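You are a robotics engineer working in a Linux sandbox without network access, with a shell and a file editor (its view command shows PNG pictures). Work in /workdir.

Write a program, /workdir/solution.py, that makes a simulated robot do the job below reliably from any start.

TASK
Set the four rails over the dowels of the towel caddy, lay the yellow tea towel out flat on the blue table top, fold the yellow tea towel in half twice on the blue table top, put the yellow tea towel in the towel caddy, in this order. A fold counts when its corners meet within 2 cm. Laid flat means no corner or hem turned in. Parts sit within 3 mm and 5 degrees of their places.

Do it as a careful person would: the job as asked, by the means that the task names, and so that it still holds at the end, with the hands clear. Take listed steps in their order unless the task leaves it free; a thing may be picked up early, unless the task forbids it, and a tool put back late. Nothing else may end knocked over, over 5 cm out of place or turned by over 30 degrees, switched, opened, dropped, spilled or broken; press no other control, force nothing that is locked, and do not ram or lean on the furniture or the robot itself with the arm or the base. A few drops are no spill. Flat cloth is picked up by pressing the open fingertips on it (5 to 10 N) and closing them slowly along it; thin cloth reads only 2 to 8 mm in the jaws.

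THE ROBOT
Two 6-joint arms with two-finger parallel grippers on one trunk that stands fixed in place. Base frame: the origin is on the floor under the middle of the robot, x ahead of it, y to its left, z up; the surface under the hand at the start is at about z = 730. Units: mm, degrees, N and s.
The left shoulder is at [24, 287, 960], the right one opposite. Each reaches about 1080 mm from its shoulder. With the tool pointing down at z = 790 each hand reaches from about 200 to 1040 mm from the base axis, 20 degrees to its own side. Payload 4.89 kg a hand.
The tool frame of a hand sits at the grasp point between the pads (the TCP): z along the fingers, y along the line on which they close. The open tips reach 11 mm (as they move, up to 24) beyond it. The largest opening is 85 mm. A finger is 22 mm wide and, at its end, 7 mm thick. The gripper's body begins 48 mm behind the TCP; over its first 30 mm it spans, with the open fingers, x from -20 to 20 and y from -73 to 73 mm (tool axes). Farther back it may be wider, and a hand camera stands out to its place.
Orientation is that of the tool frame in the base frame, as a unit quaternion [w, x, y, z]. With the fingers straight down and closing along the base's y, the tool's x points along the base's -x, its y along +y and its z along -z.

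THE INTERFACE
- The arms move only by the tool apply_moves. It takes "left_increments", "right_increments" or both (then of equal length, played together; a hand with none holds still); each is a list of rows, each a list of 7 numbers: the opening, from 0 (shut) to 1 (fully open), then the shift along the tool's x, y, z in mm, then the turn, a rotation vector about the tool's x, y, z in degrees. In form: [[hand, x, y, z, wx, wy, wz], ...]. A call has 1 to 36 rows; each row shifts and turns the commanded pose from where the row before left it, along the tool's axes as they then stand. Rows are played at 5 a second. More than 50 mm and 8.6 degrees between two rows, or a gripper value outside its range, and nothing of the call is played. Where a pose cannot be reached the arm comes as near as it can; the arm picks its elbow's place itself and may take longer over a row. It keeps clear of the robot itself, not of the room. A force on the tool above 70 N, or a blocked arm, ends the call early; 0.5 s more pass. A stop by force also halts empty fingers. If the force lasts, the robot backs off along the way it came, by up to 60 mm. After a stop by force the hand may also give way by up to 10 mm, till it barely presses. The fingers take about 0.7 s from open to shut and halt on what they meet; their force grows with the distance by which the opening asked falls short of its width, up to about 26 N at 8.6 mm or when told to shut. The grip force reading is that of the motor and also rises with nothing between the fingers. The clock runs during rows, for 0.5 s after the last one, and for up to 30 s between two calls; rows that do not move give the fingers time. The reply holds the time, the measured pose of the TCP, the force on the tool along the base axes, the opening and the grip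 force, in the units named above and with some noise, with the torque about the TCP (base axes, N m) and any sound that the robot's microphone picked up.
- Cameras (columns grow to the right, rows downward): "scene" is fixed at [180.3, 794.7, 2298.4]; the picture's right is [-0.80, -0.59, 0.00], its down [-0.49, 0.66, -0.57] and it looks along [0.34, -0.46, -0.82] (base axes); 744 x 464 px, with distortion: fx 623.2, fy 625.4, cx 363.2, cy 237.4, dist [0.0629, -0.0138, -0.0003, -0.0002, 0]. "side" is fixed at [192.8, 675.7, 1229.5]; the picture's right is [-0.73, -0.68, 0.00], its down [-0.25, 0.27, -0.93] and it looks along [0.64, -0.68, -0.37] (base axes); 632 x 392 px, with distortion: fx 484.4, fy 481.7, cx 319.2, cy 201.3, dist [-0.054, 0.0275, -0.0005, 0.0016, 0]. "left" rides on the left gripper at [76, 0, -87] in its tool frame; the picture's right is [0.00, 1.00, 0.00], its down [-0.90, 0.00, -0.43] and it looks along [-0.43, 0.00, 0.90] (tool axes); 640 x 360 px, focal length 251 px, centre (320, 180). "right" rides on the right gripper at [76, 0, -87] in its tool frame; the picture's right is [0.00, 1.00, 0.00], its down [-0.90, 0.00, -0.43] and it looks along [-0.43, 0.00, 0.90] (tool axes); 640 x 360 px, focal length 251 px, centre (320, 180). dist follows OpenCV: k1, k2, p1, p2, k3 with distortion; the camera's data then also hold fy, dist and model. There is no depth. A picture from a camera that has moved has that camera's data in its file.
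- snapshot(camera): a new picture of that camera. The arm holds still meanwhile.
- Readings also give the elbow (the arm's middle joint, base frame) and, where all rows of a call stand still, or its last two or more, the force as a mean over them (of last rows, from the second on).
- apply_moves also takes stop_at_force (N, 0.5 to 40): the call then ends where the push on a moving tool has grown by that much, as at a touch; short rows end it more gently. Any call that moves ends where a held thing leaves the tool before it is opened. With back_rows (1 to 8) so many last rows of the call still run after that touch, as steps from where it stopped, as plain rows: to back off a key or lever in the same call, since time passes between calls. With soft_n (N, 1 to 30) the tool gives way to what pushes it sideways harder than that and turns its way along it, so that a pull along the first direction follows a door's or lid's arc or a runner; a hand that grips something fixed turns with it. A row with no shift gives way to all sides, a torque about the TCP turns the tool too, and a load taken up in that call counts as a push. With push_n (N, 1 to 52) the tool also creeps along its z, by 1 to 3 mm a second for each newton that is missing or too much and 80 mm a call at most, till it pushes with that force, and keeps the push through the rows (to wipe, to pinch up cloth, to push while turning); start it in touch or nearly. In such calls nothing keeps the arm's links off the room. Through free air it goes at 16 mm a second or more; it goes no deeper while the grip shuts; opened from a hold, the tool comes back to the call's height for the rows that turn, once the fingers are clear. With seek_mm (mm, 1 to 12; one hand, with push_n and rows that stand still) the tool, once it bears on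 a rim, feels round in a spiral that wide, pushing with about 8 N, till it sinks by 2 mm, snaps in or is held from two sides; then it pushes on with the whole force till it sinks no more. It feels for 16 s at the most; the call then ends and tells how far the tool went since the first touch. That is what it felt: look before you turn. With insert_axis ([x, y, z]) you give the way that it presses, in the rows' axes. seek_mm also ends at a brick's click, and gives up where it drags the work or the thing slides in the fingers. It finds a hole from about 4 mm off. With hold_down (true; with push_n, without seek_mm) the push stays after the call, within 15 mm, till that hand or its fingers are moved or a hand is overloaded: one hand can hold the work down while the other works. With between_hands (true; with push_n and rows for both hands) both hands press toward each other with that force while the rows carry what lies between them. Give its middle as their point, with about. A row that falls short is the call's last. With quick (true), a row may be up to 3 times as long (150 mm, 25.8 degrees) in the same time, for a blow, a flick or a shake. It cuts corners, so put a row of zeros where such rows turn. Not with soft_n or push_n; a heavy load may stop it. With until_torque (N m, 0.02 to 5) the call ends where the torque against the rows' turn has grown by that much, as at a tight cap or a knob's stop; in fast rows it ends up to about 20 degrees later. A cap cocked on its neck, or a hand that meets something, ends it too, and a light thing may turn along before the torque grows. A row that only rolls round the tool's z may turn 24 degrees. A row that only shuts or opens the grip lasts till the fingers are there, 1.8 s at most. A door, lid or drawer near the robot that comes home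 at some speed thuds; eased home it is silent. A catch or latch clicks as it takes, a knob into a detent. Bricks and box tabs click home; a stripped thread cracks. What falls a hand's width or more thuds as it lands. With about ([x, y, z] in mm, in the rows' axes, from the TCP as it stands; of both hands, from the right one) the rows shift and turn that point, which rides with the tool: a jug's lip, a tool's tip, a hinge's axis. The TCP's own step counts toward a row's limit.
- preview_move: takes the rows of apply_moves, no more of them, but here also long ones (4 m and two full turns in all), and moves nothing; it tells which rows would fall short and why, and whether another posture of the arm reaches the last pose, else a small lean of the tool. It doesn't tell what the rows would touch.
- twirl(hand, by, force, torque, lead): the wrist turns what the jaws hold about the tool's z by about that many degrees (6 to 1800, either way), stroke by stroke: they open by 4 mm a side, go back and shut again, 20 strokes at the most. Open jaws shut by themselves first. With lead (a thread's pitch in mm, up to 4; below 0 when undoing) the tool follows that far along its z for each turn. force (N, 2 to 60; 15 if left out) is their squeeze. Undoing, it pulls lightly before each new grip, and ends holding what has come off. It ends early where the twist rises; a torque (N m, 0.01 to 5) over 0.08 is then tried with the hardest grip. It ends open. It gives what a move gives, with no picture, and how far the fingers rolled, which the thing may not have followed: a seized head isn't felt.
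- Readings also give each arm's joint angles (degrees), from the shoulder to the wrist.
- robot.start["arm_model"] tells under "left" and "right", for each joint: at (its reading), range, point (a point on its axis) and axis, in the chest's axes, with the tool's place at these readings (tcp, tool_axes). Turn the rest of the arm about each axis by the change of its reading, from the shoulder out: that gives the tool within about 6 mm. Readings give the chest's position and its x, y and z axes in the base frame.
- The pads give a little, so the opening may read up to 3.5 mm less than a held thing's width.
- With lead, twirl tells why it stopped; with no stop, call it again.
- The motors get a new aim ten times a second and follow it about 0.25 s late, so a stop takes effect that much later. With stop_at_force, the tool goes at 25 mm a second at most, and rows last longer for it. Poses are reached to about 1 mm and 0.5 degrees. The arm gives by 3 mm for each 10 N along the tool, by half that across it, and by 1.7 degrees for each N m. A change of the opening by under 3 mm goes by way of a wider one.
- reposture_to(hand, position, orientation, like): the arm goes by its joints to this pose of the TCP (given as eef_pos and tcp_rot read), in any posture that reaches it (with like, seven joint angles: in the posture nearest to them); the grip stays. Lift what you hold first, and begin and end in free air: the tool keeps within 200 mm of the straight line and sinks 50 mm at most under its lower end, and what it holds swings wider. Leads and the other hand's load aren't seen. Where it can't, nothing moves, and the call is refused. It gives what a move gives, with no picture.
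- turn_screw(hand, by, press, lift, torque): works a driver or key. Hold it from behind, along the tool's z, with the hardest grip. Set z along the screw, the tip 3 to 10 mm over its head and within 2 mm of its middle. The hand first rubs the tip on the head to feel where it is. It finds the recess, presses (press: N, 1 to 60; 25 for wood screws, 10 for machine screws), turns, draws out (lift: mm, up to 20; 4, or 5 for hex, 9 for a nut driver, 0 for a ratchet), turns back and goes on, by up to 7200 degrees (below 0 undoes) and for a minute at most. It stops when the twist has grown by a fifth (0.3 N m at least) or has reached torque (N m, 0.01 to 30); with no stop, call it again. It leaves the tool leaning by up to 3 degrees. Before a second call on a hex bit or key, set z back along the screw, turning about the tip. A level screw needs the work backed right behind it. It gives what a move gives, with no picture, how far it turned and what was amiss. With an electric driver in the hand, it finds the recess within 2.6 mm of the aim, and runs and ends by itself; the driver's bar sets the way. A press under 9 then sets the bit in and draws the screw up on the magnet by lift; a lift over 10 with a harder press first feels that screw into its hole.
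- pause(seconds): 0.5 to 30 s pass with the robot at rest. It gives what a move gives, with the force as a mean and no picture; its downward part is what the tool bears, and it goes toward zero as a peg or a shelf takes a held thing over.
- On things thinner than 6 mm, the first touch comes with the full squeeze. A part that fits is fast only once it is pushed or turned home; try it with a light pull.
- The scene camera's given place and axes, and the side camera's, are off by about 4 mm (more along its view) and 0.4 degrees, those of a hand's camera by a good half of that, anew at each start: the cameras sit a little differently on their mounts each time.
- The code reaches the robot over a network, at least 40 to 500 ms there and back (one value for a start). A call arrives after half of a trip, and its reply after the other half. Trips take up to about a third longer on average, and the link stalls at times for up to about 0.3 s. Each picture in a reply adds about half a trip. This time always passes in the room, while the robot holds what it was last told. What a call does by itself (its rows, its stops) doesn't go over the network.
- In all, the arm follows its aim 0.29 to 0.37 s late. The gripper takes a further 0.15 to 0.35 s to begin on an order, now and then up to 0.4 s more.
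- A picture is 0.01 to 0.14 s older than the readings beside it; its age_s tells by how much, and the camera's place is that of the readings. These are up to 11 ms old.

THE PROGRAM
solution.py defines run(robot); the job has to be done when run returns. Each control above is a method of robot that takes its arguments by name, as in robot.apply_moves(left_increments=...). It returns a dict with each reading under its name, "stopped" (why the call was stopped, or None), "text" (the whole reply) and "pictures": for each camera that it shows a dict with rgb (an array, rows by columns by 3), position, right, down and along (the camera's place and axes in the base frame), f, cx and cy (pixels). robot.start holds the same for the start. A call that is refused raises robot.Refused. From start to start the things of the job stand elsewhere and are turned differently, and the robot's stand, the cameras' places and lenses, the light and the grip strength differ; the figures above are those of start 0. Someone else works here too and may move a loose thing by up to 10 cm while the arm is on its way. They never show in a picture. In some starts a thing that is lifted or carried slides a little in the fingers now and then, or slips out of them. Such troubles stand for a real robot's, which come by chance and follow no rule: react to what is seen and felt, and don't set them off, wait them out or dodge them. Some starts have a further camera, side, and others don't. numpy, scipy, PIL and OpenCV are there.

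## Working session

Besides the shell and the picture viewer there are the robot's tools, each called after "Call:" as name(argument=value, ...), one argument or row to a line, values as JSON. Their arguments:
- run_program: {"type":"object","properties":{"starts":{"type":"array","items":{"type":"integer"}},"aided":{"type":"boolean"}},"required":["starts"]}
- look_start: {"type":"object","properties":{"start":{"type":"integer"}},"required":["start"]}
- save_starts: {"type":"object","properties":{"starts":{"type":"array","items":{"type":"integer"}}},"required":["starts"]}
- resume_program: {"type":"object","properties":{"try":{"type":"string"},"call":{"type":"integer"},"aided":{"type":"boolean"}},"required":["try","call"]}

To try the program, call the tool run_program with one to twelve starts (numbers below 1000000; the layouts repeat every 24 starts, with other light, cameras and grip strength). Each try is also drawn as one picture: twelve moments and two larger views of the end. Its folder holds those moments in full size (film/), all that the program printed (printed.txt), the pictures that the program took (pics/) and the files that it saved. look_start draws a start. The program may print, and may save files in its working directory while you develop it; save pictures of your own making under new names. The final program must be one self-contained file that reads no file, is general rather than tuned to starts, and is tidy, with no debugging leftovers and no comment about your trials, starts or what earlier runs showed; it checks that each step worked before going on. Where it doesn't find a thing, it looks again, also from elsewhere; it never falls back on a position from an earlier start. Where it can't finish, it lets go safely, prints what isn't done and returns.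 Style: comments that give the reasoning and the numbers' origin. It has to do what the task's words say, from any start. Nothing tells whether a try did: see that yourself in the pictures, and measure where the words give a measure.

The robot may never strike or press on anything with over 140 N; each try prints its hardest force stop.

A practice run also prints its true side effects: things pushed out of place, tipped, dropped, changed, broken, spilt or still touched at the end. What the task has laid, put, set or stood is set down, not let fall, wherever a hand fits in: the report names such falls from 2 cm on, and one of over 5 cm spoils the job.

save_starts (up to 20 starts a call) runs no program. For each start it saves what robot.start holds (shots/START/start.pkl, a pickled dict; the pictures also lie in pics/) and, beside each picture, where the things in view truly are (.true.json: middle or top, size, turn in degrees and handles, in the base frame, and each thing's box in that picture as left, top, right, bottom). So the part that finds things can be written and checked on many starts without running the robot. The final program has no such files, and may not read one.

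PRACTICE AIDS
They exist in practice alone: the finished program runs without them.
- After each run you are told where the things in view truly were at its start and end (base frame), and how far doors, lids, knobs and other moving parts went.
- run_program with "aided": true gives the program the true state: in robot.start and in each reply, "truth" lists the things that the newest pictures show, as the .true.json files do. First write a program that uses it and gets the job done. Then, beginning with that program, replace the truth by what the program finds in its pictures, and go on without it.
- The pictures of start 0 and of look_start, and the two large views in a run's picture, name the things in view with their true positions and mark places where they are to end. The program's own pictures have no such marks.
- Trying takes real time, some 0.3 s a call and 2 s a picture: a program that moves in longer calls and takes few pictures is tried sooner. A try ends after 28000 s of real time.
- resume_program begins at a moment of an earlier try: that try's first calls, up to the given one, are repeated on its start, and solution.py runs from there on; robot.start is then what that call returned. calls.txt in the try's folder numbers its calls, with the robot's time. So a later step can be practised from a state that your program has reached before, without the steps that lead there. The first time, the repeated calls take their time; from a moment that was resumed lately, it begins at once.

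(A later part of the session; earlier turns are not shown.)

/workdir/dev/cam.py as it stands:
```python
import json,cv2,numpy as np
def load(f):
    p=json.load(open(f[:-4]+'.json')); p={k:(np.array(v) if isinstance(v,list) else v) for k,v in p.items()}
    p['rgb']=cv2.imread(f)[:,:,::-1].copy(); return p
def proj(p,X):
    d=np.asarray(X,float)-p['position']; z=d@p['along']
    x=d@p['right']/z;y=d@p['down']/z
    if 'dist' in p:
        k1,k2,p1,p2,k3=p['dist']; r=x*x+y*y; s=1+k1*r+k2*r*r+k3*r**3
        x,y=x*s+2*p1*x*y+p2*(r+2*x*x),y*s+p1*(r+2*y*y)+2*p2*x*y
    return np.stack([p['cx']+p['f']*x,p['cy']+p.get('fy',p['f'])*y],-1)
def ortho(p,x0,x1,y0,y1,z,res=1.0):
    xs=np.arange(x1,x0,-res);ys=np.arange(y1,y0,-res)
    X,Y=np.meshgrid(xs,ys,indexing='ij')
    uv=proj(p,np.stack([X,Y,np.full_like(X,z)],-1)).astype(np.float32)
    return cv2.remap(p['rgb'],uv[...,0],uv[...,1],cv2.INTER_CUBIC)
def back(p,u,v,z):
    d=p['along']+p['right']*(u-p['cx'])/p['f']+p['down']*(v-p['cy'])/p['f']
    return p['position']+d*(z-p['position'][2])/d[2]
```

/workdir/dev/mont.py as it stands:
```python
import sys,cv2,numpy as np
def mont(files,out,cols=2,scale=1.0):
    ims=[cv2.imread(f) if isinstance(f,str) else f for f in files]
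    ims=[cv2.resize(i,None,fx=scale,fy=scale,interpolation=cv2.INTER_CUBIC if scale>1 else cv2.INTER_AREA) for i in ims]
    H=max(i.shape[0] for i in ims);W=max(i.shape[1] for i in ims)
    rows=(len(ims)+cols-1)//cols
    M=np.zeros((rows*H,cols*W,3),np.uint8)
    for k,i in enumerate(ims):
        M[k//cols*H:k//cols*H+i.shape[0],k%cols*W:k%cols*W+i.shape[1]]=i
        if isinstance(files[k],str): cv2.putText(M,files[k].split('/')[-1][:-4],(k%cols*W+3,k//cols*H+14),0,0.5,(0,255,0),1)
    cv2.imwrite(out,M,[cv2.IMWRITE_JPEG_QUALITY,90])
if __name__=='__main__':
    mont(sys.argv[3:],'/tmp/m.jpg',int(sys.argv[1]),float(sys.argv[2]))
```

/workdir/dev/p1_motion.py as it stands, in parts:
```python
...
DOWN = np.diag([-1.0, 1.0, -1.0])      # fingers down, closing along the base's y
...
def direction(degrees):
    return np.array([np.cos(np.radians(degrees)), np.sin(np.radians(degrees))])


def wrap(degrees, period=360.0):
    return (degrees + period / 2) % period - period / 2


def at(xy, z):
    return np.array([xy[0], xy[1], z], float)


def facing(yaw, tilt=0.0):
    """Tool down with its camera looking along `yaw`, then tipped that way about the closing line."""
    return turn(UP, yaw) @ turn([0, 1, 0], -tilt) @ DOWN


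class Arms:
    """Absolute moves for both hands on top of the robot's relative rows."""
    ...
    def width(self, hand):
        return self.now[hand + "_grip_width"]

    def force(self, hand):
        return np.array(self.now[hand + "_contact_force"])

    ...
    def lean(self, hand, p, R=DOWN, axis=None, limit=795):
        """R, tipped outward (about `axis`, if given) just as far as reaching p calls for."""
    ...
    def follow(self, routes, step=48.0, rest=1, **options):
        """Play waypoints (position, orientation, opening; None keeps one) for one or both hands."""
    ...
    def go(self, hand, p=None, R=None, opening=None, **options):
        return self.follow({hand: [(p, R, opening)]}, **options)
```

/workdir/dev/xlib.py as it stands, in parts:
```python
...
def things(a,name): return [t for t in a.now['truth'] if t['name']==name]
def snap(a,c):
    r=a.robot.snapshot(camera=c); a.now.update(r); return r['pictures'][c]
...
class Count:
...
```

Call:
resume_program(
  try="runs/008_start0",
  call=108,
  aided=true,
)

```text
start 0: the program ran to its end; ended at 313 s after 38 calls; force stops 0; side effects: none; picture: runs/013_start0/film.png
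truly, at the start (base frame, mm): caddy rail middle [716.0, -274.0, 750.0], turned -1.0 degrees; caddy rail middle [779.0, -322.0, 750.0], turned -6.0 degrees; caddy rail middle [769.0, -376.0, 750.0], turned -2.0 degrees; caddy rail middle [830.0, -499.0, 750.0], turned -11.0 degrees; yellow tea towel middle [858.0, 268.0, 754.0], its own corners [[905.0, 352.0, 733.0], [953.0, 243.0, 733.0], [889.0, 237.0, 793.0], [831.0, 342.0, 754.0]], 21% lying open; blue table top top [860.0, 10.0, 730.0], turned -90.0 degrees; towel caddy top [785.0, -125.0, 742.0], turned -90.0 degrees; towel caddy middle [785.0, -125.0, 743.0], turned -90.0 degrees
truly, at the end (base frame, mm): caddy rail middle [716.0, -274.0, 750.0], turned -1.0 degrees; caddy rail middle [779.0, -322.0, 750.0], turned -6.0 degrees; caddy rail middle [769.0, -376.0, 750.0], turned -2.0 degrees; caddy rail middle [830.0, -499.0, 750.0], turned -11.0 degrees; yellow tea towel middle [779.0, -129.0, 755.0], its own corners [[841.0, -191.0, 743.0], [831.0, -185.0, 743.0], [784.0, -186.0, 743.0], [877.0, -196.0, 743.0]], 22% lying open; blue table top top [860.0, 10.0, 730.0], turned -90.0 degrees; towel caddy top [785.0, -125.0, 742.0], turned -90.0 degrees; towel caddy middle [785.0, -125.0, 743.0], turned -90.0 degrees; caddy leaflet middle [1049.0, -196.0, 870.0], turned -89.0 degrees
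TOWEL [[856, 64, 735], [819, 543, 735], [818, 548, 731], [854, 59, 736]] 0.51 743.0 [5, 480, 6, 490] call 3
  touch z 751.2 F [-1.5 -0.2  6.4] torque -0.2109093776669078
PINCH (46, 55, 0, 7) [735.6 520.2 755.9] 4.0 3.4
TOWEL [[854, 88, 735], [794, 561, 750], [797, 559, 735], [851, 83, 736]] 0.48 780.0 [6, 477, 15, 479] call 9
TOWEL [[854, 88, 735], [807, 362, 905], [805, 360, 888], [851, 83, 736]] 0.3 935.0 [6, 326, 17, 319] call 11
TOWEL [[854, 84, 734], [829, 162, 752], [835, 162, 740], [852, 79, 735]] 0.26 775.0 [5, 84, 13, 85] call 13
TOWEL [[854, 84, 734], [833, 157, 752], [838, 160, 740], [852, 79, 734]] 0.26 766.0 [5, 78, 13, 82] call 16
TOWEL [[853, 83, 732], [850, 87, 749], [850, 104, 752], [852, 78, 731]] 0.26 759.0 [5, 18, 17, 33] call 19
  touch z 751.1 F [-0.2  0.1  6.7] torque -0.2515481143522625
PINCH (52, 62, 0, 7) [751.8 304.7 757.2] 8.0 8.0
TOWEL [[856, 112, 733], [852, 116, 747], [853, 133, 752], [855, 108, 733]] 0.24 782.0 [4, 15, 18, 31] call 26
TOWEL [[840, 162, 785], [837, 149, 797], [839, 131, 818], [826, 164, 777]] 0.07 1020.0 [16, 18, 28, 54] call 28
TOWEL [[836, -194, 814], [822, -174, 822], [805, -162, 840], [854, -195, 807]] 0.07 1056.0 [19, 26, 28, 68] call 31
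TOWEL [[841, -191, 743], [831, -185, 743], [784, -185, 743], [876, -196, 743]] 0.18 787.0 [35, 12, 47, 93] call 34
TOWEL [[841, -191, 743], [831, -185, 743], [784, -186, 743], [877, -196, 743]] 0.22 786.0 [36, 12, 47, 94] call 38
```

```bash
cd /workdir; d=$(ls -d runs/* | tail -1); python3 dev/mont.py 4 0.65 $(ls $d/pics/*.png | tail -11)
```

```text
(no output)
```

View /tmp/m.jpg

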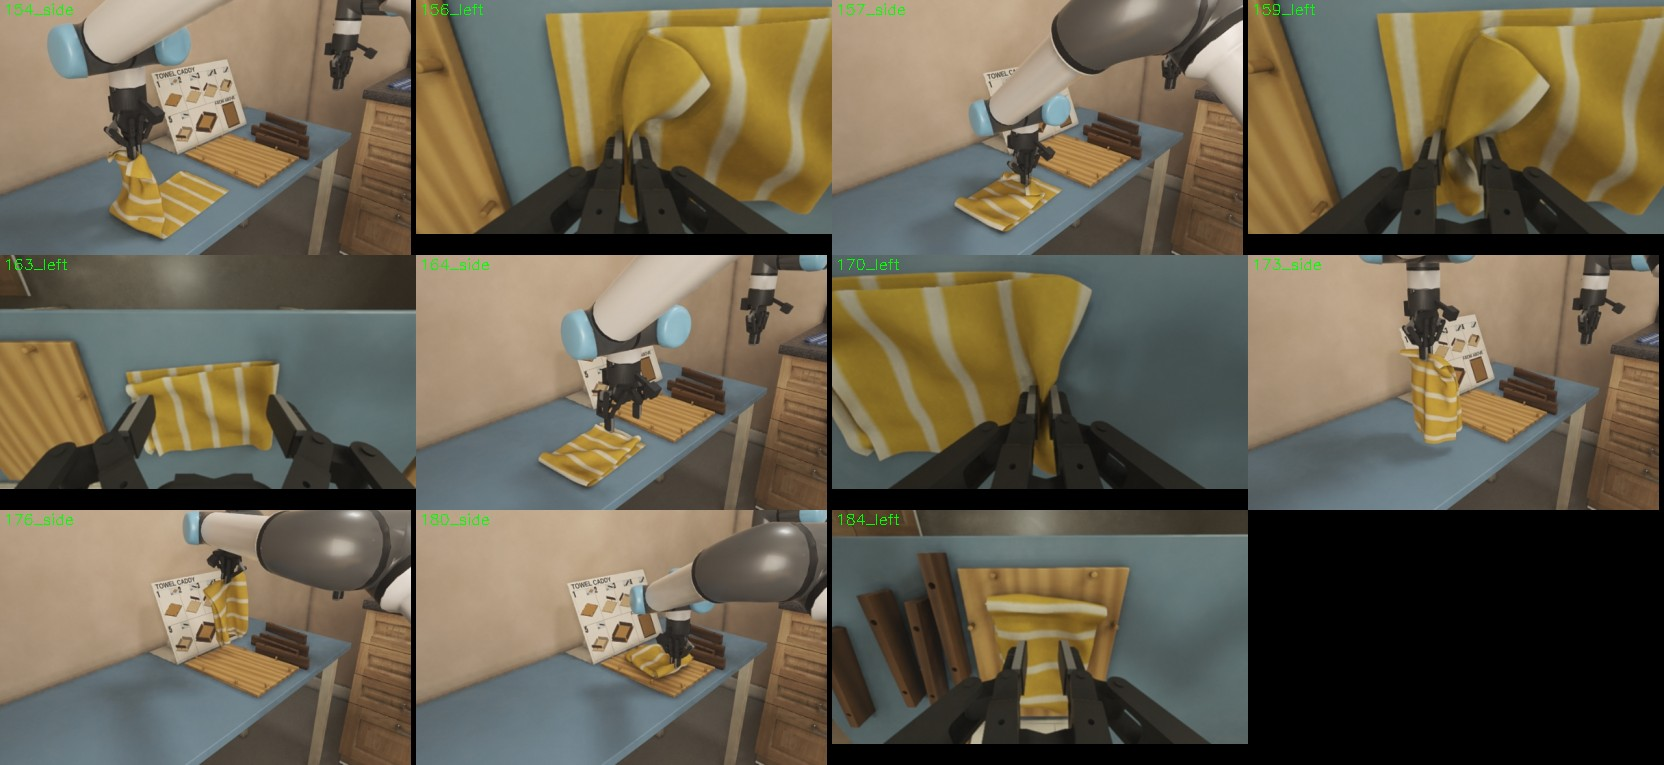

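```bash
cd /workdir; cat > dev/ex12.py <<'E'
def look(a,h,xy,height,yaw=0):
    p=at(np.array(xy[:2])+direction(yaw)*(76-0.21*height),730+height-87)
    a.go(h,p,a.lean(h,p,facing(yaw)),85); return snap(a,h)
def run(robot):
    a=Arms(Count(robot))
    a.follow({'right':[([760,-300,1140],DOWN,85)],'left':[([740,330,1140],DOWN,85)]})
    snap(a,'left'); snap(a,'right')
    c=np.array(things(a,'towel caddy')[0]['top'][:2]); rails=things(a,'caddy rail')
    a.go('left',[560,450,1050])
    look(a,'right',c,400,0); look(a,'right',c,290,-90); look(a,'right',c-[70,0],220,0); look(a,'right',c,290,90); look(a,'right',c,320,150)
    m=np.mean([r['centre'][:2] for r in rails],0)
    look(a,'right',m,360,0)
    r=rails[0]; yaw=wrap(r['yaw'],180); p=np.array(r['centre'][:2])
    look(a,'right',p,230,yaw)
    for tilt in (0,30):
        R=facing(yaw,tilt)
        a.follow({'right':[(at(p,830),R,28),(at(p,800),)]}); snap(a,'right')
        a.go('right',at(p,773),step=8,stop_at_force=6); a.go('right',opening=0); snap(a,'right'); print(a.width('right'),a.force('right'))
        a.go('right',at(p,840)); snap(a,'right')
        a.go('right',at(p,770),step=8,stop_at_force=4); a.go('right',opening=28); a.go('right',at(p,840))
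    a.go('right',[560,-450,1000],DOWN)
    look(a,'left',c+[-30,80],330,0); look(a,'left',c+[-30,60],280,-80)
E
cat dev/p1_motion.py dev/xlib.py dev/ex12.py > solution.py
```

```text
(no output)
```

Call:
run_program(
  starts=[1,4,7,11,14,17,20,22],
  aided=true,
)

```text
start 1: the program ran to its end; ended at 69 s after 43 calls; force stops 0; side effects: none; picture: runs/014_start1/film.png
truly, at the start (base frame, mm): caddy rail middle [797.0, -193.0, 750.0], turned 0.0 degrees; caddy rail middle [757.0, -230.0, 750.0], turned -2.0 degrees; caddy rail middle [775.0, -413.0, 750.0], turned -39.0 degrees; caddy rail middle [794.0, -295.0, 750.0], turned -1.0 degrees; yellow tea towel middle [823.0, 409.0, 753.0], its own corners [[873.0, 494.0, 731.0], [917.0, 377.0, 732.0], [849.0, 350.0, 805.0], [769.0, 504.0, 731.0]], 23% lying open; blue table top top [860.0, 110.0, 730.0], turned -90.0 degrees; towel caddy top [785.0, -25.0, 742.0], turned -90.0 degrees; towel caddy middle [785.0, -25.0, 743.0], turned -90.0 degrees
truly, at the end (base frame, mm): caddy rail middle [799.0, -194.0, 750.0], turned 0.0 degrees; caddy rail middle [757.0, -230.0, 750.0], turned -2.0 degrees; caddy rail middle [775.0, -413.0, 750.0], turned -39.0 degrees; caddy rail middle [794.0, -295.0, 750.0], turned -1.0 degrees; yellow tea towel middle [823.0, 409.0, 753.0], its own corners [[873.0, 494.0, 731.0], [917.0, 377.0, 732.0], [849.0, 350.0, 805.0], [769.0, 504.0, 731.0]], 23% lying open; blue table top top [860.0, 110.0, 730.0], turned -90.0 degrees; towel caddy top [785.0, -25.0, 742.0], turned -90.0 degrees; towel caddy middle [785.0, -25.0, 743.0], turned -90.0 degrees; caddy leaflet middle [1044.0, -80.0, 870.0], turned -90.0 degrees; tea towel middle [350.0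, -768.0, 915.0], its own corners [[191.0, -643.0, 913.0], [193.0, -648.0, 915.0], [199.0, -647.0, 916.0], [204.0, -648.0, 918.0]], 26% lying open
16.0 [ 0.2 -0.4  1.5]
15.8 [ 0.2 -1.2  0. ]

start 4: the program ran to its end; ended at 62 s after 43 calls; force stops 0; side effects: none; picture: runs/014_start4/film.png
truly, at the start (base frame, mm): caddy rail middle [730.0, -300.0, 750.0], turned -1.0 degrees; caddy rail middle [717.0, -342.0, 750.0], turned -2.0 degrees; caddy rail middle [775.0, -382.0, 750.0], turned 0.0 degrees; caddy rail middle [799.0, -450.0, 750.0], turned 9.0 degrees; yellow tea towel middle [811.0, 307.0, 754.0], its own corners [[887.0, 383.0, 731.0], [885.0, 245.0, 731.0], [824.0, 245.0, 803.0], [783.0, 405.0, 731.0]], 22% lying open; blue table top top [860.0, 10.0, 730.0], turned -90.0 degrees; towel caddy top [785.0, -125.0, 742.0], turned -90.0 degrees; towel caddy middle [785.0, -125.0, 743.0], turned -90.0 degrees
truly, at the end (base frame, mm): caddy rail middle [730.0, -299.0, 750.0], turned -1.0 degrees; caddy rail middle [717.0, -342.0, 750.0], turned -2.0 degrees; caddy rail middle [775.0, -382.0, 750.0], turned 0.0 degrees; caddy rail middle [799.0, -450.0, 750.0], turned 9.0 degrees; yellow tea towel middle [811.0, 307.0, 754.0], its own corners [[887.0, 383.0, 731.0], [885.0, 245.0, 731.0], [824.0, 245.0, 803.0], [783.0, 405.0, 731.0]], 22% lying open; blue table top top [860.0, 10.0, 730.0], turned -90.0 degrees; towel caddy top [785.0, -125.0, 742.0], turned -90.0 degrees; towel caddy middle [785.0, -125.0, 743.0], turned -90.0 degrees; caddy leaflet middle [1044.0, -180.0, 870.0], turned -90.0 degrees
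15.9 [0.3 0.6 0.6]
16.0 [-1.1 -0.1  1.2]

start 7: the program ran to its end; ended at 67 s after 43 calls; force stops 0; side effects: none; picture: runs/014_start7/film.png
truly, at the start (base frame, mm): caddy rail middle [750.0, -297.0, 750.0], turned 0.0 degrees; caddy rail middle [737.0, -444.0, 750.0], turned -11.0 degrees; caddy rail middle [799.0, -368.0, 750.0], turned -1.0 degrees; caddy rail middle [776.0, -545.0, 750.0], turned 159.0 degrees; yellow tea towel middle [736.0, 253.0, 754.0], its own corners [[816.0, 306.0, 731.0], [786.0, 169.0, 734.0], [709.0, 203.0, 818.0], [745.0, 370.0, 737.0]], 21% lying open; blue table top top [860.0, 10.0, 730.0], turned -90.0 degrees; towel caddy top [785.0, -125.0, 742.0], turned -90.0 degrees; towel caddy middle [785.0, -125.0, 743.0], turned -90.0 degrees
truly, at the end (base frame, mm): caddy rail middle [754.0, -298.0, 750.0], turned 0.0 degrees; caddy rail middle [737.0, -444.0, 750.0], turned -11.0 degrees; caddy rail middle [799.0, -368.0, 750.0], turned -1.0 degrees; caddy rail middle [776.0, -545.0, 750.0], turned 159.0 degrees; yellow tea towel middle [736.0, 253.0, 754.0], its own corners [[816.0, 306.0, 731.0], [786.0, 169.0, 734.0], [709.0, 203.0, 818.0], [745.0, 370.0, 737.0]], 21% lying open; blue table top top [860.0, 10.0, 730.0], turned -90.0 degrees; towel caddy top [785.0, -125.0, 742.0], turned -90.0 degrees; towel caddy middle [785.0, -125.0, 743.0], turned -90.0 degrees; caddy leaflet middle [1044.0, -201.0, 870.0], turned -89.0 degrees
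16.0 [0.4 0.5 0. ]
16.0 [-0.7 -0.1  1.4]

start 11: the program ran to its end; ended at 75 s after 43 calls; force stops 0; side effects: none; picture: runs/014_start11/film.png
truly, at the start (base frame, mm): caddy rail middle [723.0, -421.0, 750.0], turned -7.0 degrees; caddy rail middle [873.0, -634.0, 750.0], turned 171.0 degrees; caddy rail middle [803.0, -486.0, 750.0], turned -1.0 degrees; caddy rail middle [881.0, -564.0, 750.0], turned 8.0 degrees; yellow tea towel middle [815.0, 99.0, 753.0], its own corners [[890.0, 170.0, 731.0], [897.0, 36.0, 732.0], [846.0, 59.0, 768.0], [785.0, 203.0, 731.0]], 25% lying open; blue table top top [860.0, -90.0, 730.0], turned -90.0 degrees; towel caddy top [785.0, -225.0, 742.0], turned -90.0 degrees; tea towel middle [350.0, -968.0, 915.0], its own corners [[192.0, -843.0, 913.0], [193.0, -848.0, 915.0], [200.0, -847.0, 916.0], [205.0, -847.0, 918.0]], 26% lying open
truly, at the end (base frame, mm): caddy rail middle [724.0, -421.0, 750.0], turned -7.0 degrees; caddy rail middle [873.0, -634.0, 750.0], turned 171.0 degrees; caddy rail middle [803.0, -486.0, 750.0], turned -1.0 degrees; caddy rail middle [881.0, -564.0, 750.0], turned 8.0 degrees; yellow tea towel middle [815.0, 99.0, 753.0], its own corners [[890.0, 170.0, 731.0], [897.0, 36.0, 732.0], [846.0, 59.0, 768.0], [785.0, 203.0, 731.0]], 25% lying open; blue table top top [860.0, -90.0, 730.0], turned -90.0 degrees; towel caddy top [785.0, -225.0, 742.0], turned -90.0 degrees; towel caddy middle [785.0, -225.0, 743.0], turned -90.0 degrees; caddy leaflet middle [1050.0, -267.0, 870.0], turned -89.0 degrees
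16.0 [-0.2  0.8  1.1]
15.9 [-0.4 -0.1  0.1]

start 14: the program ran to its end; ended at 65 s after 43 calls; force stops 0; side effects: none; picture: runs/014_start14/film.png
truly, at the start (base frame, mm): caddy rail middle [783.0, -230.0, 750.0], turned -3.0 degrees; caddy rail middle [821.0, -294.0, 750.0], turned 0.0 degrees; caddy rail middle [733.0, -340.0, 750.0], turned 2.0 degrees; caddy rail middle [899.0, -432.0, 750.0], turned 0.0 degrees; yellow tea towel middle [842.0, 313.0, 755.0], its own corners [[890.0, 410.0, 731.0], [937.0, 268.0, 734.0], [863.0, 299.0, 782.0], [744.0, 413.0, 731.0]], 22% lying open; blue table top top [860.0, 60.0, 730.0], turned -90.0 degrees; towel caddy top [785.0, -75.0, 742.0], turned -90.0 degrees; towel caddy middle [785.0, -75.0, 743.0], turned -90.0 degrees
truly, at the end (base frame, mm): caddy rail middle [787.0, -228.0, 750.0], turned -3.0 degrees; caddy rail middle [821.0, -294.0, 750.0], turned 0.0 degrees; caddy rail middle [733.0, -340.0, 750.0], turned 2.0 degrees; caddy rail middle [899.0, -432.0, 750.0], turned 0.0 degrees; yellow tea towel middle [842.0, 313.0, 755.0], its own corners [[890.0, 410.0, 731.0], [937.0, 268.0, 734.0], [863.0, 299.0, 782.0], [744.0, 413.0, 731.0]], 22% lying open; blue table top top [860.0, 60.0, 730.0], turned -90.0 degrees; towel caddy top [785.0, -75.0, 742.0], turned -90.0 degrees; towel caddy middle [785.0, -75.0, 743.0], turned -90.0 degrees; caddy leaflet middle [1049.0, -117.0, 870.0], turned -89.0 degrees; tea towel middle [350.0, -818.0, 915.0], its own corners [[191.0, -693.0, 913.0], [193.0, -698.0, 915.0], [199.0, -697.0, 916.0], [204.0, -698.0, 918.0]], 26% lying open
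16.1 [ 0.4 -0.1  0.4]
16.3 [0.  0.  0.3]

start 17: the program ran to its end; ended at 77 s after 43 calls; force stops 0; side effects: none; picture: runs/014_start17/film.png
truly, at the start (base frame, mm): caddy rail middle [738.0, -478.0, 750.0], turned 12.0 degrees; caddy rail middle [777.0, -329.0, 750.0], turned 9.0 degrees; caddy rail middle [819.0, -382.0, 750.0], turned 0.0 degrees; caddy rail middle [857.0, -416.0, 750.0], turned -179.0 degrees; yellow tea towel middle [829.0, 280.0, 752.0], its own corners [[897.0, 336.0, 731.0], [901.0, 214.0, 732.0], [834.0, 225.0, 807.0], [799.0, 403.0, 731.0]], 22% lying open; blue table top top [860.0, 10.0, 730.0], turned -90.0 degrees; towel caddy top [785.0, -125.0, 742.0], turned -90.0 degrees; towel caddy middle [785.0, -125.0, 743.0], turned -90.0 degrees; caddy leaflet middle [1046.0, -167.0, 870.0], turned -90.0 degrees
truly, at the end (base frame, mm): caddy rail middle [739.0, -478.0, 750.0], turned 12.0 degrees; caddy rail middle [777.0, -329.0, 750.0], turned 9.0 degrees; caddy rail middle [819.0, -382.0, 750.0], turned 0.0 degrees; caddy rail middle [857.0, -416.0, 750.0], turned -179.0 degrees; yellow tea towel middle [829.0, 280.0, 752.0], its own corners [[897.0, 336.0, 731.0], [901.0, 214.0, 732.0], [834.0, 225.0, 807.0], [799.0, 403.0, 731.0]], 22% lying open; blue table top top [860.0, 10.0, 730.0], turned -90.0 degrees; towel caddy top [785.0, -125.0, 742.0], turned -90.0 degrees; towel caddy middle [785.0, -125.0, 743.0], turned -90.0 degrees; caddy leaflet middle [1046.0, -167.0, 870.0], turned -90.0 degrees
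15.8 [ 0.3 -0.1 -0.8]
16.2 [0.1 0.6 1. ]

start 20: the program ran to its end; ended at 74 s after 43 calls; force stops 0; side effects: none; picture: runs/014_start20/film.png
truly, at the start (base frame, mm): caddy rail middle [811.0, -634.0, 750.0], turned 10.0 degrees; caddy rail middle [720.0, -422.0, 750.0], turned -6.0 degrees; caddy rail middle [771.0, -491.0, 750.0], turned -2.0 degrees; caddy rail middle [816.0, -557.0, 750.0], turned -3.0 degrees; yellow tea towel middle [832.0, 120.0, 754.0], its own corners [[872.0, 211.0, 731.0], [935.0, 94.0, 733.0], [855.0, 82.0, 808.0], [754.0, 207.0, 731.0]], 22% lying open; blue table top top [860.0, -90.0, 730.0], turned -90.0 degrees; towel caddy top [785.0, -225.0, 742.0], turned -90.0 degrees; towel caddy middle [785.0, -225.0, 743.0], turned -90.0 degrees
truly, at the end (base frame, mm): caddy rail middle [813.0, -634.0, 750.0], turned 10.0 degrees; caddy rail middle [720.0, -422.0, 750.0], turned -6.0 degrees; caddy rail middle [771.0, -491.0, 750.0], turned -2.0 degrees; caddy rail middle [816.0, -557.0, 750.0], turned -3.0 degrees; yellow tea towel middle [832.0, 120.0, 754.0], its own corners [[872.0, 211.0, 731.0], [935.0, 94.0, 733.0], [855.0, 82.0, 808.0], [754.0, 207.0, 731.0]], 22% lying open; blue table top top [860.0, -90.0, 730.0], turned -90.0 degrees; towel caddy top [785.0, -225.0, 742.0], turned -90.0 degrees; towel caddy middle [785.0, -225.0, 743.0], turned -90.0 degrees; caddy leaflet middle [1044.0, -280.0, 870.0], turned -90.0 degrees
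16.0 [ 0.3 -0.9  0.1]
15.9 [0.6 0.9 2.7]

start 22: the program ran to its end; ended at 64 s after 43 calls; force stops 0; side effects: none; picture: runs/014_start22/film.png
truly, at the start (base frame, mm): caddy rail middle [790.0, -187.0, 750.0], turned -5.0 degrees; caddy rail middle [792.0, -239.0, 750.0], turned -2.0 degrees; caddy rail middle [789.0, -278.0, 750.0], turned 0.0 degrees; caddy rail middle [668.0, -415.0, 750.0], turned -113.0 degrees; yellow tea towel middle [732.0, 344.0, 755.0], its own corners [[785.0, 425.0, 731.0], [823.0, 303.0, 732.0], [748.0, 295.0, 815.0], [696.0, 440.0, 735.0]], 21% lying open; blue table top top [860.0, 110.0, 730.0], turned -90.0 degrees; towel caddy top [785.0, -25.0, 742.0], turned -90.0 degrees; towel caddy middle [785.0, -25.0, 743.0], turned -90.0 degrees
truly, at the end (base frame, mm): caddy rail middle [791.0, -186.0, 750.0], turned -5.0 degrees; caddy rail middle [792.0, -239.0, 750.0], turned -2.0 degrees; caddy rail middle [789.0, -278.0, 750.0], turned 0.0 degrees; caddy rail middle [668.0, -415.0, 750.0], turned -113.0 degrees; yellow tea towel middle [732.0, 344.0, 755.0], its own corners [[785.0, 425.0, 731.0], [823.0, 303.0, 732.0], [748.0, 295.0, 815.0], [696.0, 440.0, 735.0]], 21% lying open; blue table top top [860.0, 110.0, 730.0], turned -90.0 degrees; towel caddy top [785.0, -25.0, 742.0], turned -90.0 degrees; towel caddy middle [785.0, -25.0, 743.0], turned -90.0 degrees; caddy leaflet middle [1048.0, -59.0, 870.0], turned -91.0 degrees; tea towel middle [350.0, -768.0, 915.0], its own corners [[191.0, -643.0, 913.0], [193.0, -648.0, 915.0], [199.0, -647.0, 916.0], [204.0, -648.0, 918.0]], 26% lying open
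15.7 [ 0.2  0.1 -0.1]
15.9 [-0.2 -1.  -0.4]
```

```bash
cd /workdir; python3 dev/mont.py 4 0.65 $(ls runs/014_start17/pics/*.png | tail -n +5)
```

```text
(no output)
```

View /tmp/m.jpg

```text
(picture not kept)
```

```bash
cd /workdir; cat > /tmp/b.py <<'E'
import sys,glob,pickle,json;sys.path.insert(0,'dev')
from cam import *
np.set_printoptions(precision=2,suppress=True,linewidth=200)
for s in range(24):
  S=pickle.load(open(f'shots/{s}/start.pkl','rb'))
  th=sum([json.load(open(f))['things'] for f in glob.glob(f'shots/{s}/pics/*.true.json')],[])
  c=[t for t in th if t['name']=='towel caddy'][0]; c=np.array(c.get('top',c.get('centre')))
  tw=np.array([t for t in th if t['name']=='yellow tea towel'][0]['centre'])
  p=S['pictures']['left']
  def col(P):
    uv=proj(p,P).round().astype(int); ok=(uv[:,0]>=0)&(uv[:,0]<640)&(uv[:,1]>=0)&(uv[:,1]<205)
    v=p['rgb'][uv[ok,1],uv[ok,0]].astype(float)
    return v
  g=np.random.default_rng(0).uniform(-1,1,(400,3))*[1,1,0]
  out=[]
  for n,P in(('table',c+[-165,420,-12]+g*[15,250,0]),('wood',c+g*[130,100,0]),('towel',tw+g*60)):
    v=col(P)
    if len(v)<10: out.append(n+' -'); continue
    w=(v[:,0]-v[:,2])/(v[:,0]+v[:,2]+10); y=(v[:,1]-v[:,2])/(v[:,1]+v[:,2]+10)
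    out.append(f"{n} {np.median(v,0).astype(int)} w{np.percentile(w,[3,50,97])}")
  if s%2: print(s,*out)
E
python3 /tmp/b.py
```

```text
1 table [ 98 120 138] w[-0.17 -0.16 -0.15] wood [156 124  76] w[0.3  0.33 0.36] towel [96 77 39] w[0.2  0.44 0.49]
3 table [100 113 121] w[-0.1  -0.09 -0.08] wood [157 117  67] w[0.37 0.39 0.42] towel [146 112  46] w[0.11 0.49 0.54]
5 table [ 75  93 110] w[-0.19 -0.18 -0.17] wood [126 100  62] w[0.3  0.32 0.35] towel -
7 table [ 81  93 101] w[-0.12 -0.11 -0.01] wood [175 134  78] w[0.34 0.37 0.41] towel [159 132  59] w[0.08 0.43 0.51]
9 table [ 96 113 121] w[-0.12 -0.11 -0.1 ] wood [144 109  64] w[0.34 0.37 0.39] towel [105  81  35] w[0.13 0.47 0.51]
11 table [114 129 138] w[-0.13 -0.09 -0.08] wood [192 145  86] w[0.33 0.37 0.41] towel [164 132  58] w[0.12 0.48 0.53]
13 table [ 93 117 131] w[-0.17 -0.15 -0.14] wood [174 139  79] w[0.32 0.36 0.4 ] towel [143 121  52] w[0.07 0.46 0.5 ]
15 table [ 90 103 112] w[-0.12 -0.11 -0.09] wood [145 108  62] w[0.36 0.38 0.41] towel -
17 table [137 162 171] w[-0.12 -0.11 -0.1 ] wood [195 158  91] w[0.31 0.35 0.39] towel [177 147  62] w[0.06 0.48 0.56]
19 table [73 82 83] w[-0.1  -0.06 -0.03] wood [180 138  79] w[0.35 0.37 0.4 ] towel -
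21 table [ 90 103 108] w[-0.09 -0.08 -0.07] wood [192 150  83] w[0.32 0.38 0.42] towel [131 105  43] w[0.13 0.49 0.53]
23 table [ 86 109 127] w[-0.19 -0.18 -0.17] wood [136 110  68] w[0.29 0.31 0.34] towel [127 106  49] w[0.03 0.44 0.5 ]
```

```bash
cd /workdir && ls . dev runs && cat dev/p1_motion.py
```

```text
.:
dev
pics
runs
shots
solution.py
start0

dev:
base0.py
cam.py
ex1.py
ex10.py
ex11.py
ex12.py
ex2.py
ex3.py
ex4.py
ex5.py
ex6.py
ex7.py
ex8.py
ex9.py
kin.py
last.sh
mont.py
p1_motion.py
xlib.py

runs:
003_start0
004_start0
004_start1
004_start2
005_start0
006_start0
006_start1
006_start11
006_start2
007_start0
008_start0
009_start0
010_start0
011_start0
012_start0
013_start0
014_start1
014_start11
014_start14
014_start17
014_start20
014_start22
014_start4
014_start7
import numpy as np
import cv2
from scipy import ndimage, optimize
from scipy.spatial.transform import Rotation

HANDS = ("left", "right")
DOWN = np.diag([-1.0, 1.0, -1.0])      # fingers down, closing along the base's y
UP = np.array([0.0, 0.0, 1.0])
FULL_OPENING = 85.0


class Trouble(Exception):
    """A step did not work; the caller looks again and tries anew."""


class Slipped(Trouble):
    """What a hand held has left it."""


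def unit(v):
    v = np.asarray(v, float)
    return v / np.linalg.norm(v)


def turn(axis, degrees):
    return Rotation.from_rotvec(unit(axis) * degrees, degrees=True).as_matrix()


def heading(v):
    return np.degrees(np.arctan2(v[1], v[0]))


def direction(degrees):
    return np.array([np.cos(np.radians(degrees)), np.sin(np.radians(degrees))])


def wrap(degrees, period=360.0):
    return (degrees + period / 2) % period - period / 2


def at(xy, z):
    return np.array([xy[0], xy[1], z], float)


def facing(yaw, tilt=0.0):
    """Tool down with its camera looking along `yaw`, then tipped that way about the closing line."""
    return turn(UP, yaw) @ turn([0, 1, 0], -tilt) @ DOWN


class Arms:
    """Absolute moves for both hands on top of the robot's relative rows."""

    def __init__(self, robot):
        self.robot = robot
        self.now = dict(robot.start)
        self.aim = {h: self.pose(h) for h in HANDS}
        self.opening = {h: FULL_OPENING if self.width(h) > 20 else 0.0 for h in HANDS}
        chest = np.array(self.now["chest position"])
        self.base = {"left": np.array([60., 420, 960]), "right": np.array([60., -420, 960])}

    def pose(self, hand):
        w, x, y, z = self.now[hand + "_tcp_rot"]
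        return np.array(self.now[hand + "_eef_pos"]), Rotation.from_quat([x, y, z, w]).as_matrix()

    def width(self, hand):
        return self.now[hand + "_grip_width"]

    def force(self, hand):
        return np.array(self.now[hand + "_contact_force"])

    def stretch(self, hand, p, R):
        """How far upper arm and forearm (817 mm together) must reach for this pose."""
        side = 1 if hand == "right" else -1
        wrist = np.asarray(p) - 242 * R[:, 2] - self.base[hand]
        plane = np.arctan2(wrist[1], wrist[0]) - side * np.arcsin(134 / np.hypot(*wrist[:2]))
        across = np.array([-np.sin(plane), np.cos(plane), 0])
        return np.linalg.norm(wrist - side * 134 * across - 100 * unit(np.cross(R[:, 2], across)))

    def lean(self, hand, p, R=DOWN, axis=None, limit=795):
        """R, tipped outward (about `axis`, if given) just as far as reaching p calls for."""
        out = np.asarray(p) - self.base[hand]
        outward = np.array([out[1], -out[0], 0.0])
        axis = outward if axis is None else axis * np.sign(axis @ outward)
        choices = [turn(axis, t) @ R for t in range(0, 88, 3)]
        reach = np.array([self.stretch(hand, p, c) for c in choices])
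        return choices[int(np.argmax(reach <= max(limit, reach.min())))]

    def send(self, rows, **options):
        reply = self.robot.apply_moves(**{h + "_increments": r for h, r in rows.items()}, **options)
        self.now.update(reply)
        return reply

    def rows(self, routes, step):
        rows = {h: [] for h in routes}
        state = {h: (*self.aim[h], self.opening[h]) for h in routes}
        for leg in zip(*routes.values()):
            legs, count = {}, 1
            for h, goal in zip(routes, leg):
                goal = list(goal) + [None] * (3 - len(goal))
                p, R, opening = (old if new is None else new for old, new in zip(state[h], goal))
                spin = Rotation.from_matrix(state[h][1].T @ R).as_rotvec(degrees=True)
                shift = np.asarray(p, float) - state[h][0]
                legs[h] = (shift, spin, state[h][1], opening)
                count = max(count, int(np.ceil(np.linalg.norm(shift) / step)), int(np.ceil(np.linalg.norm(spin) / 8.4)))
                state[h] = (np.asarray(p, float), R, opening)
            for h, (shift, spin, R, opening) in legs.items():
                for _ in range(count):
                    rows[h].append([float(v) for v in (opening / FULL_OPENING, *(R.T @ shift / count), *(spin / count))])
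                    R = R @ Rotation.from_rotvec(spin / count, degrees=True).as_matrix()
        return rows, state

    def follow(self, routes, step=48.0, rest=1, **options):
        """Play waypoints (position, orientation, opening; None keeps one) for one or both hands."""
        rows, goal = self.rows(routes, step)
        for h in rows:
            rows[h] += [[rows[h][-1][0]] + [0.0] * 6] * rest
            self.opening[h] = goal[h][2]
        for first in range(0, len(next(iter(rows.values()))), 36):
            reply = self.send({h: r[first:first + 36] for h, r in rows.items()}, **options)
            short = "out of reach" in reply["text"]
            if reply["stopped"] or short:
                break
        for h in routes:
            settled = rest and np.linalg.norm(self.force(h)) < 2.5
            self.aim[h] = self.pose(h) if settled or short or reply["stopped"] or "push_n" in options else goal[h][:2]
            LOG(h, np.round(goal[h][0], 1), reply[h + "_eef_pos"], reply[h + "_contact_force"], reply[h + "_grip_width"], reply["time"], (reply["stopped"] or "")[:80])
        why = reply["stopped"] or ""
        if short:
            raise Trouble([line for line in reply["text"].split("\n") if "out of reach" in line][0])
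        if "left the tool" in why:
            raise Slipped(why)
        if why and "as much as was asked" not in why:
            raise Trouble(why)
        return bool(why)

    def go(self, hand, p=None, R=None, opening=None, **options):
        return self.follow({hand: [(p, R, opening)]}, **options)
```

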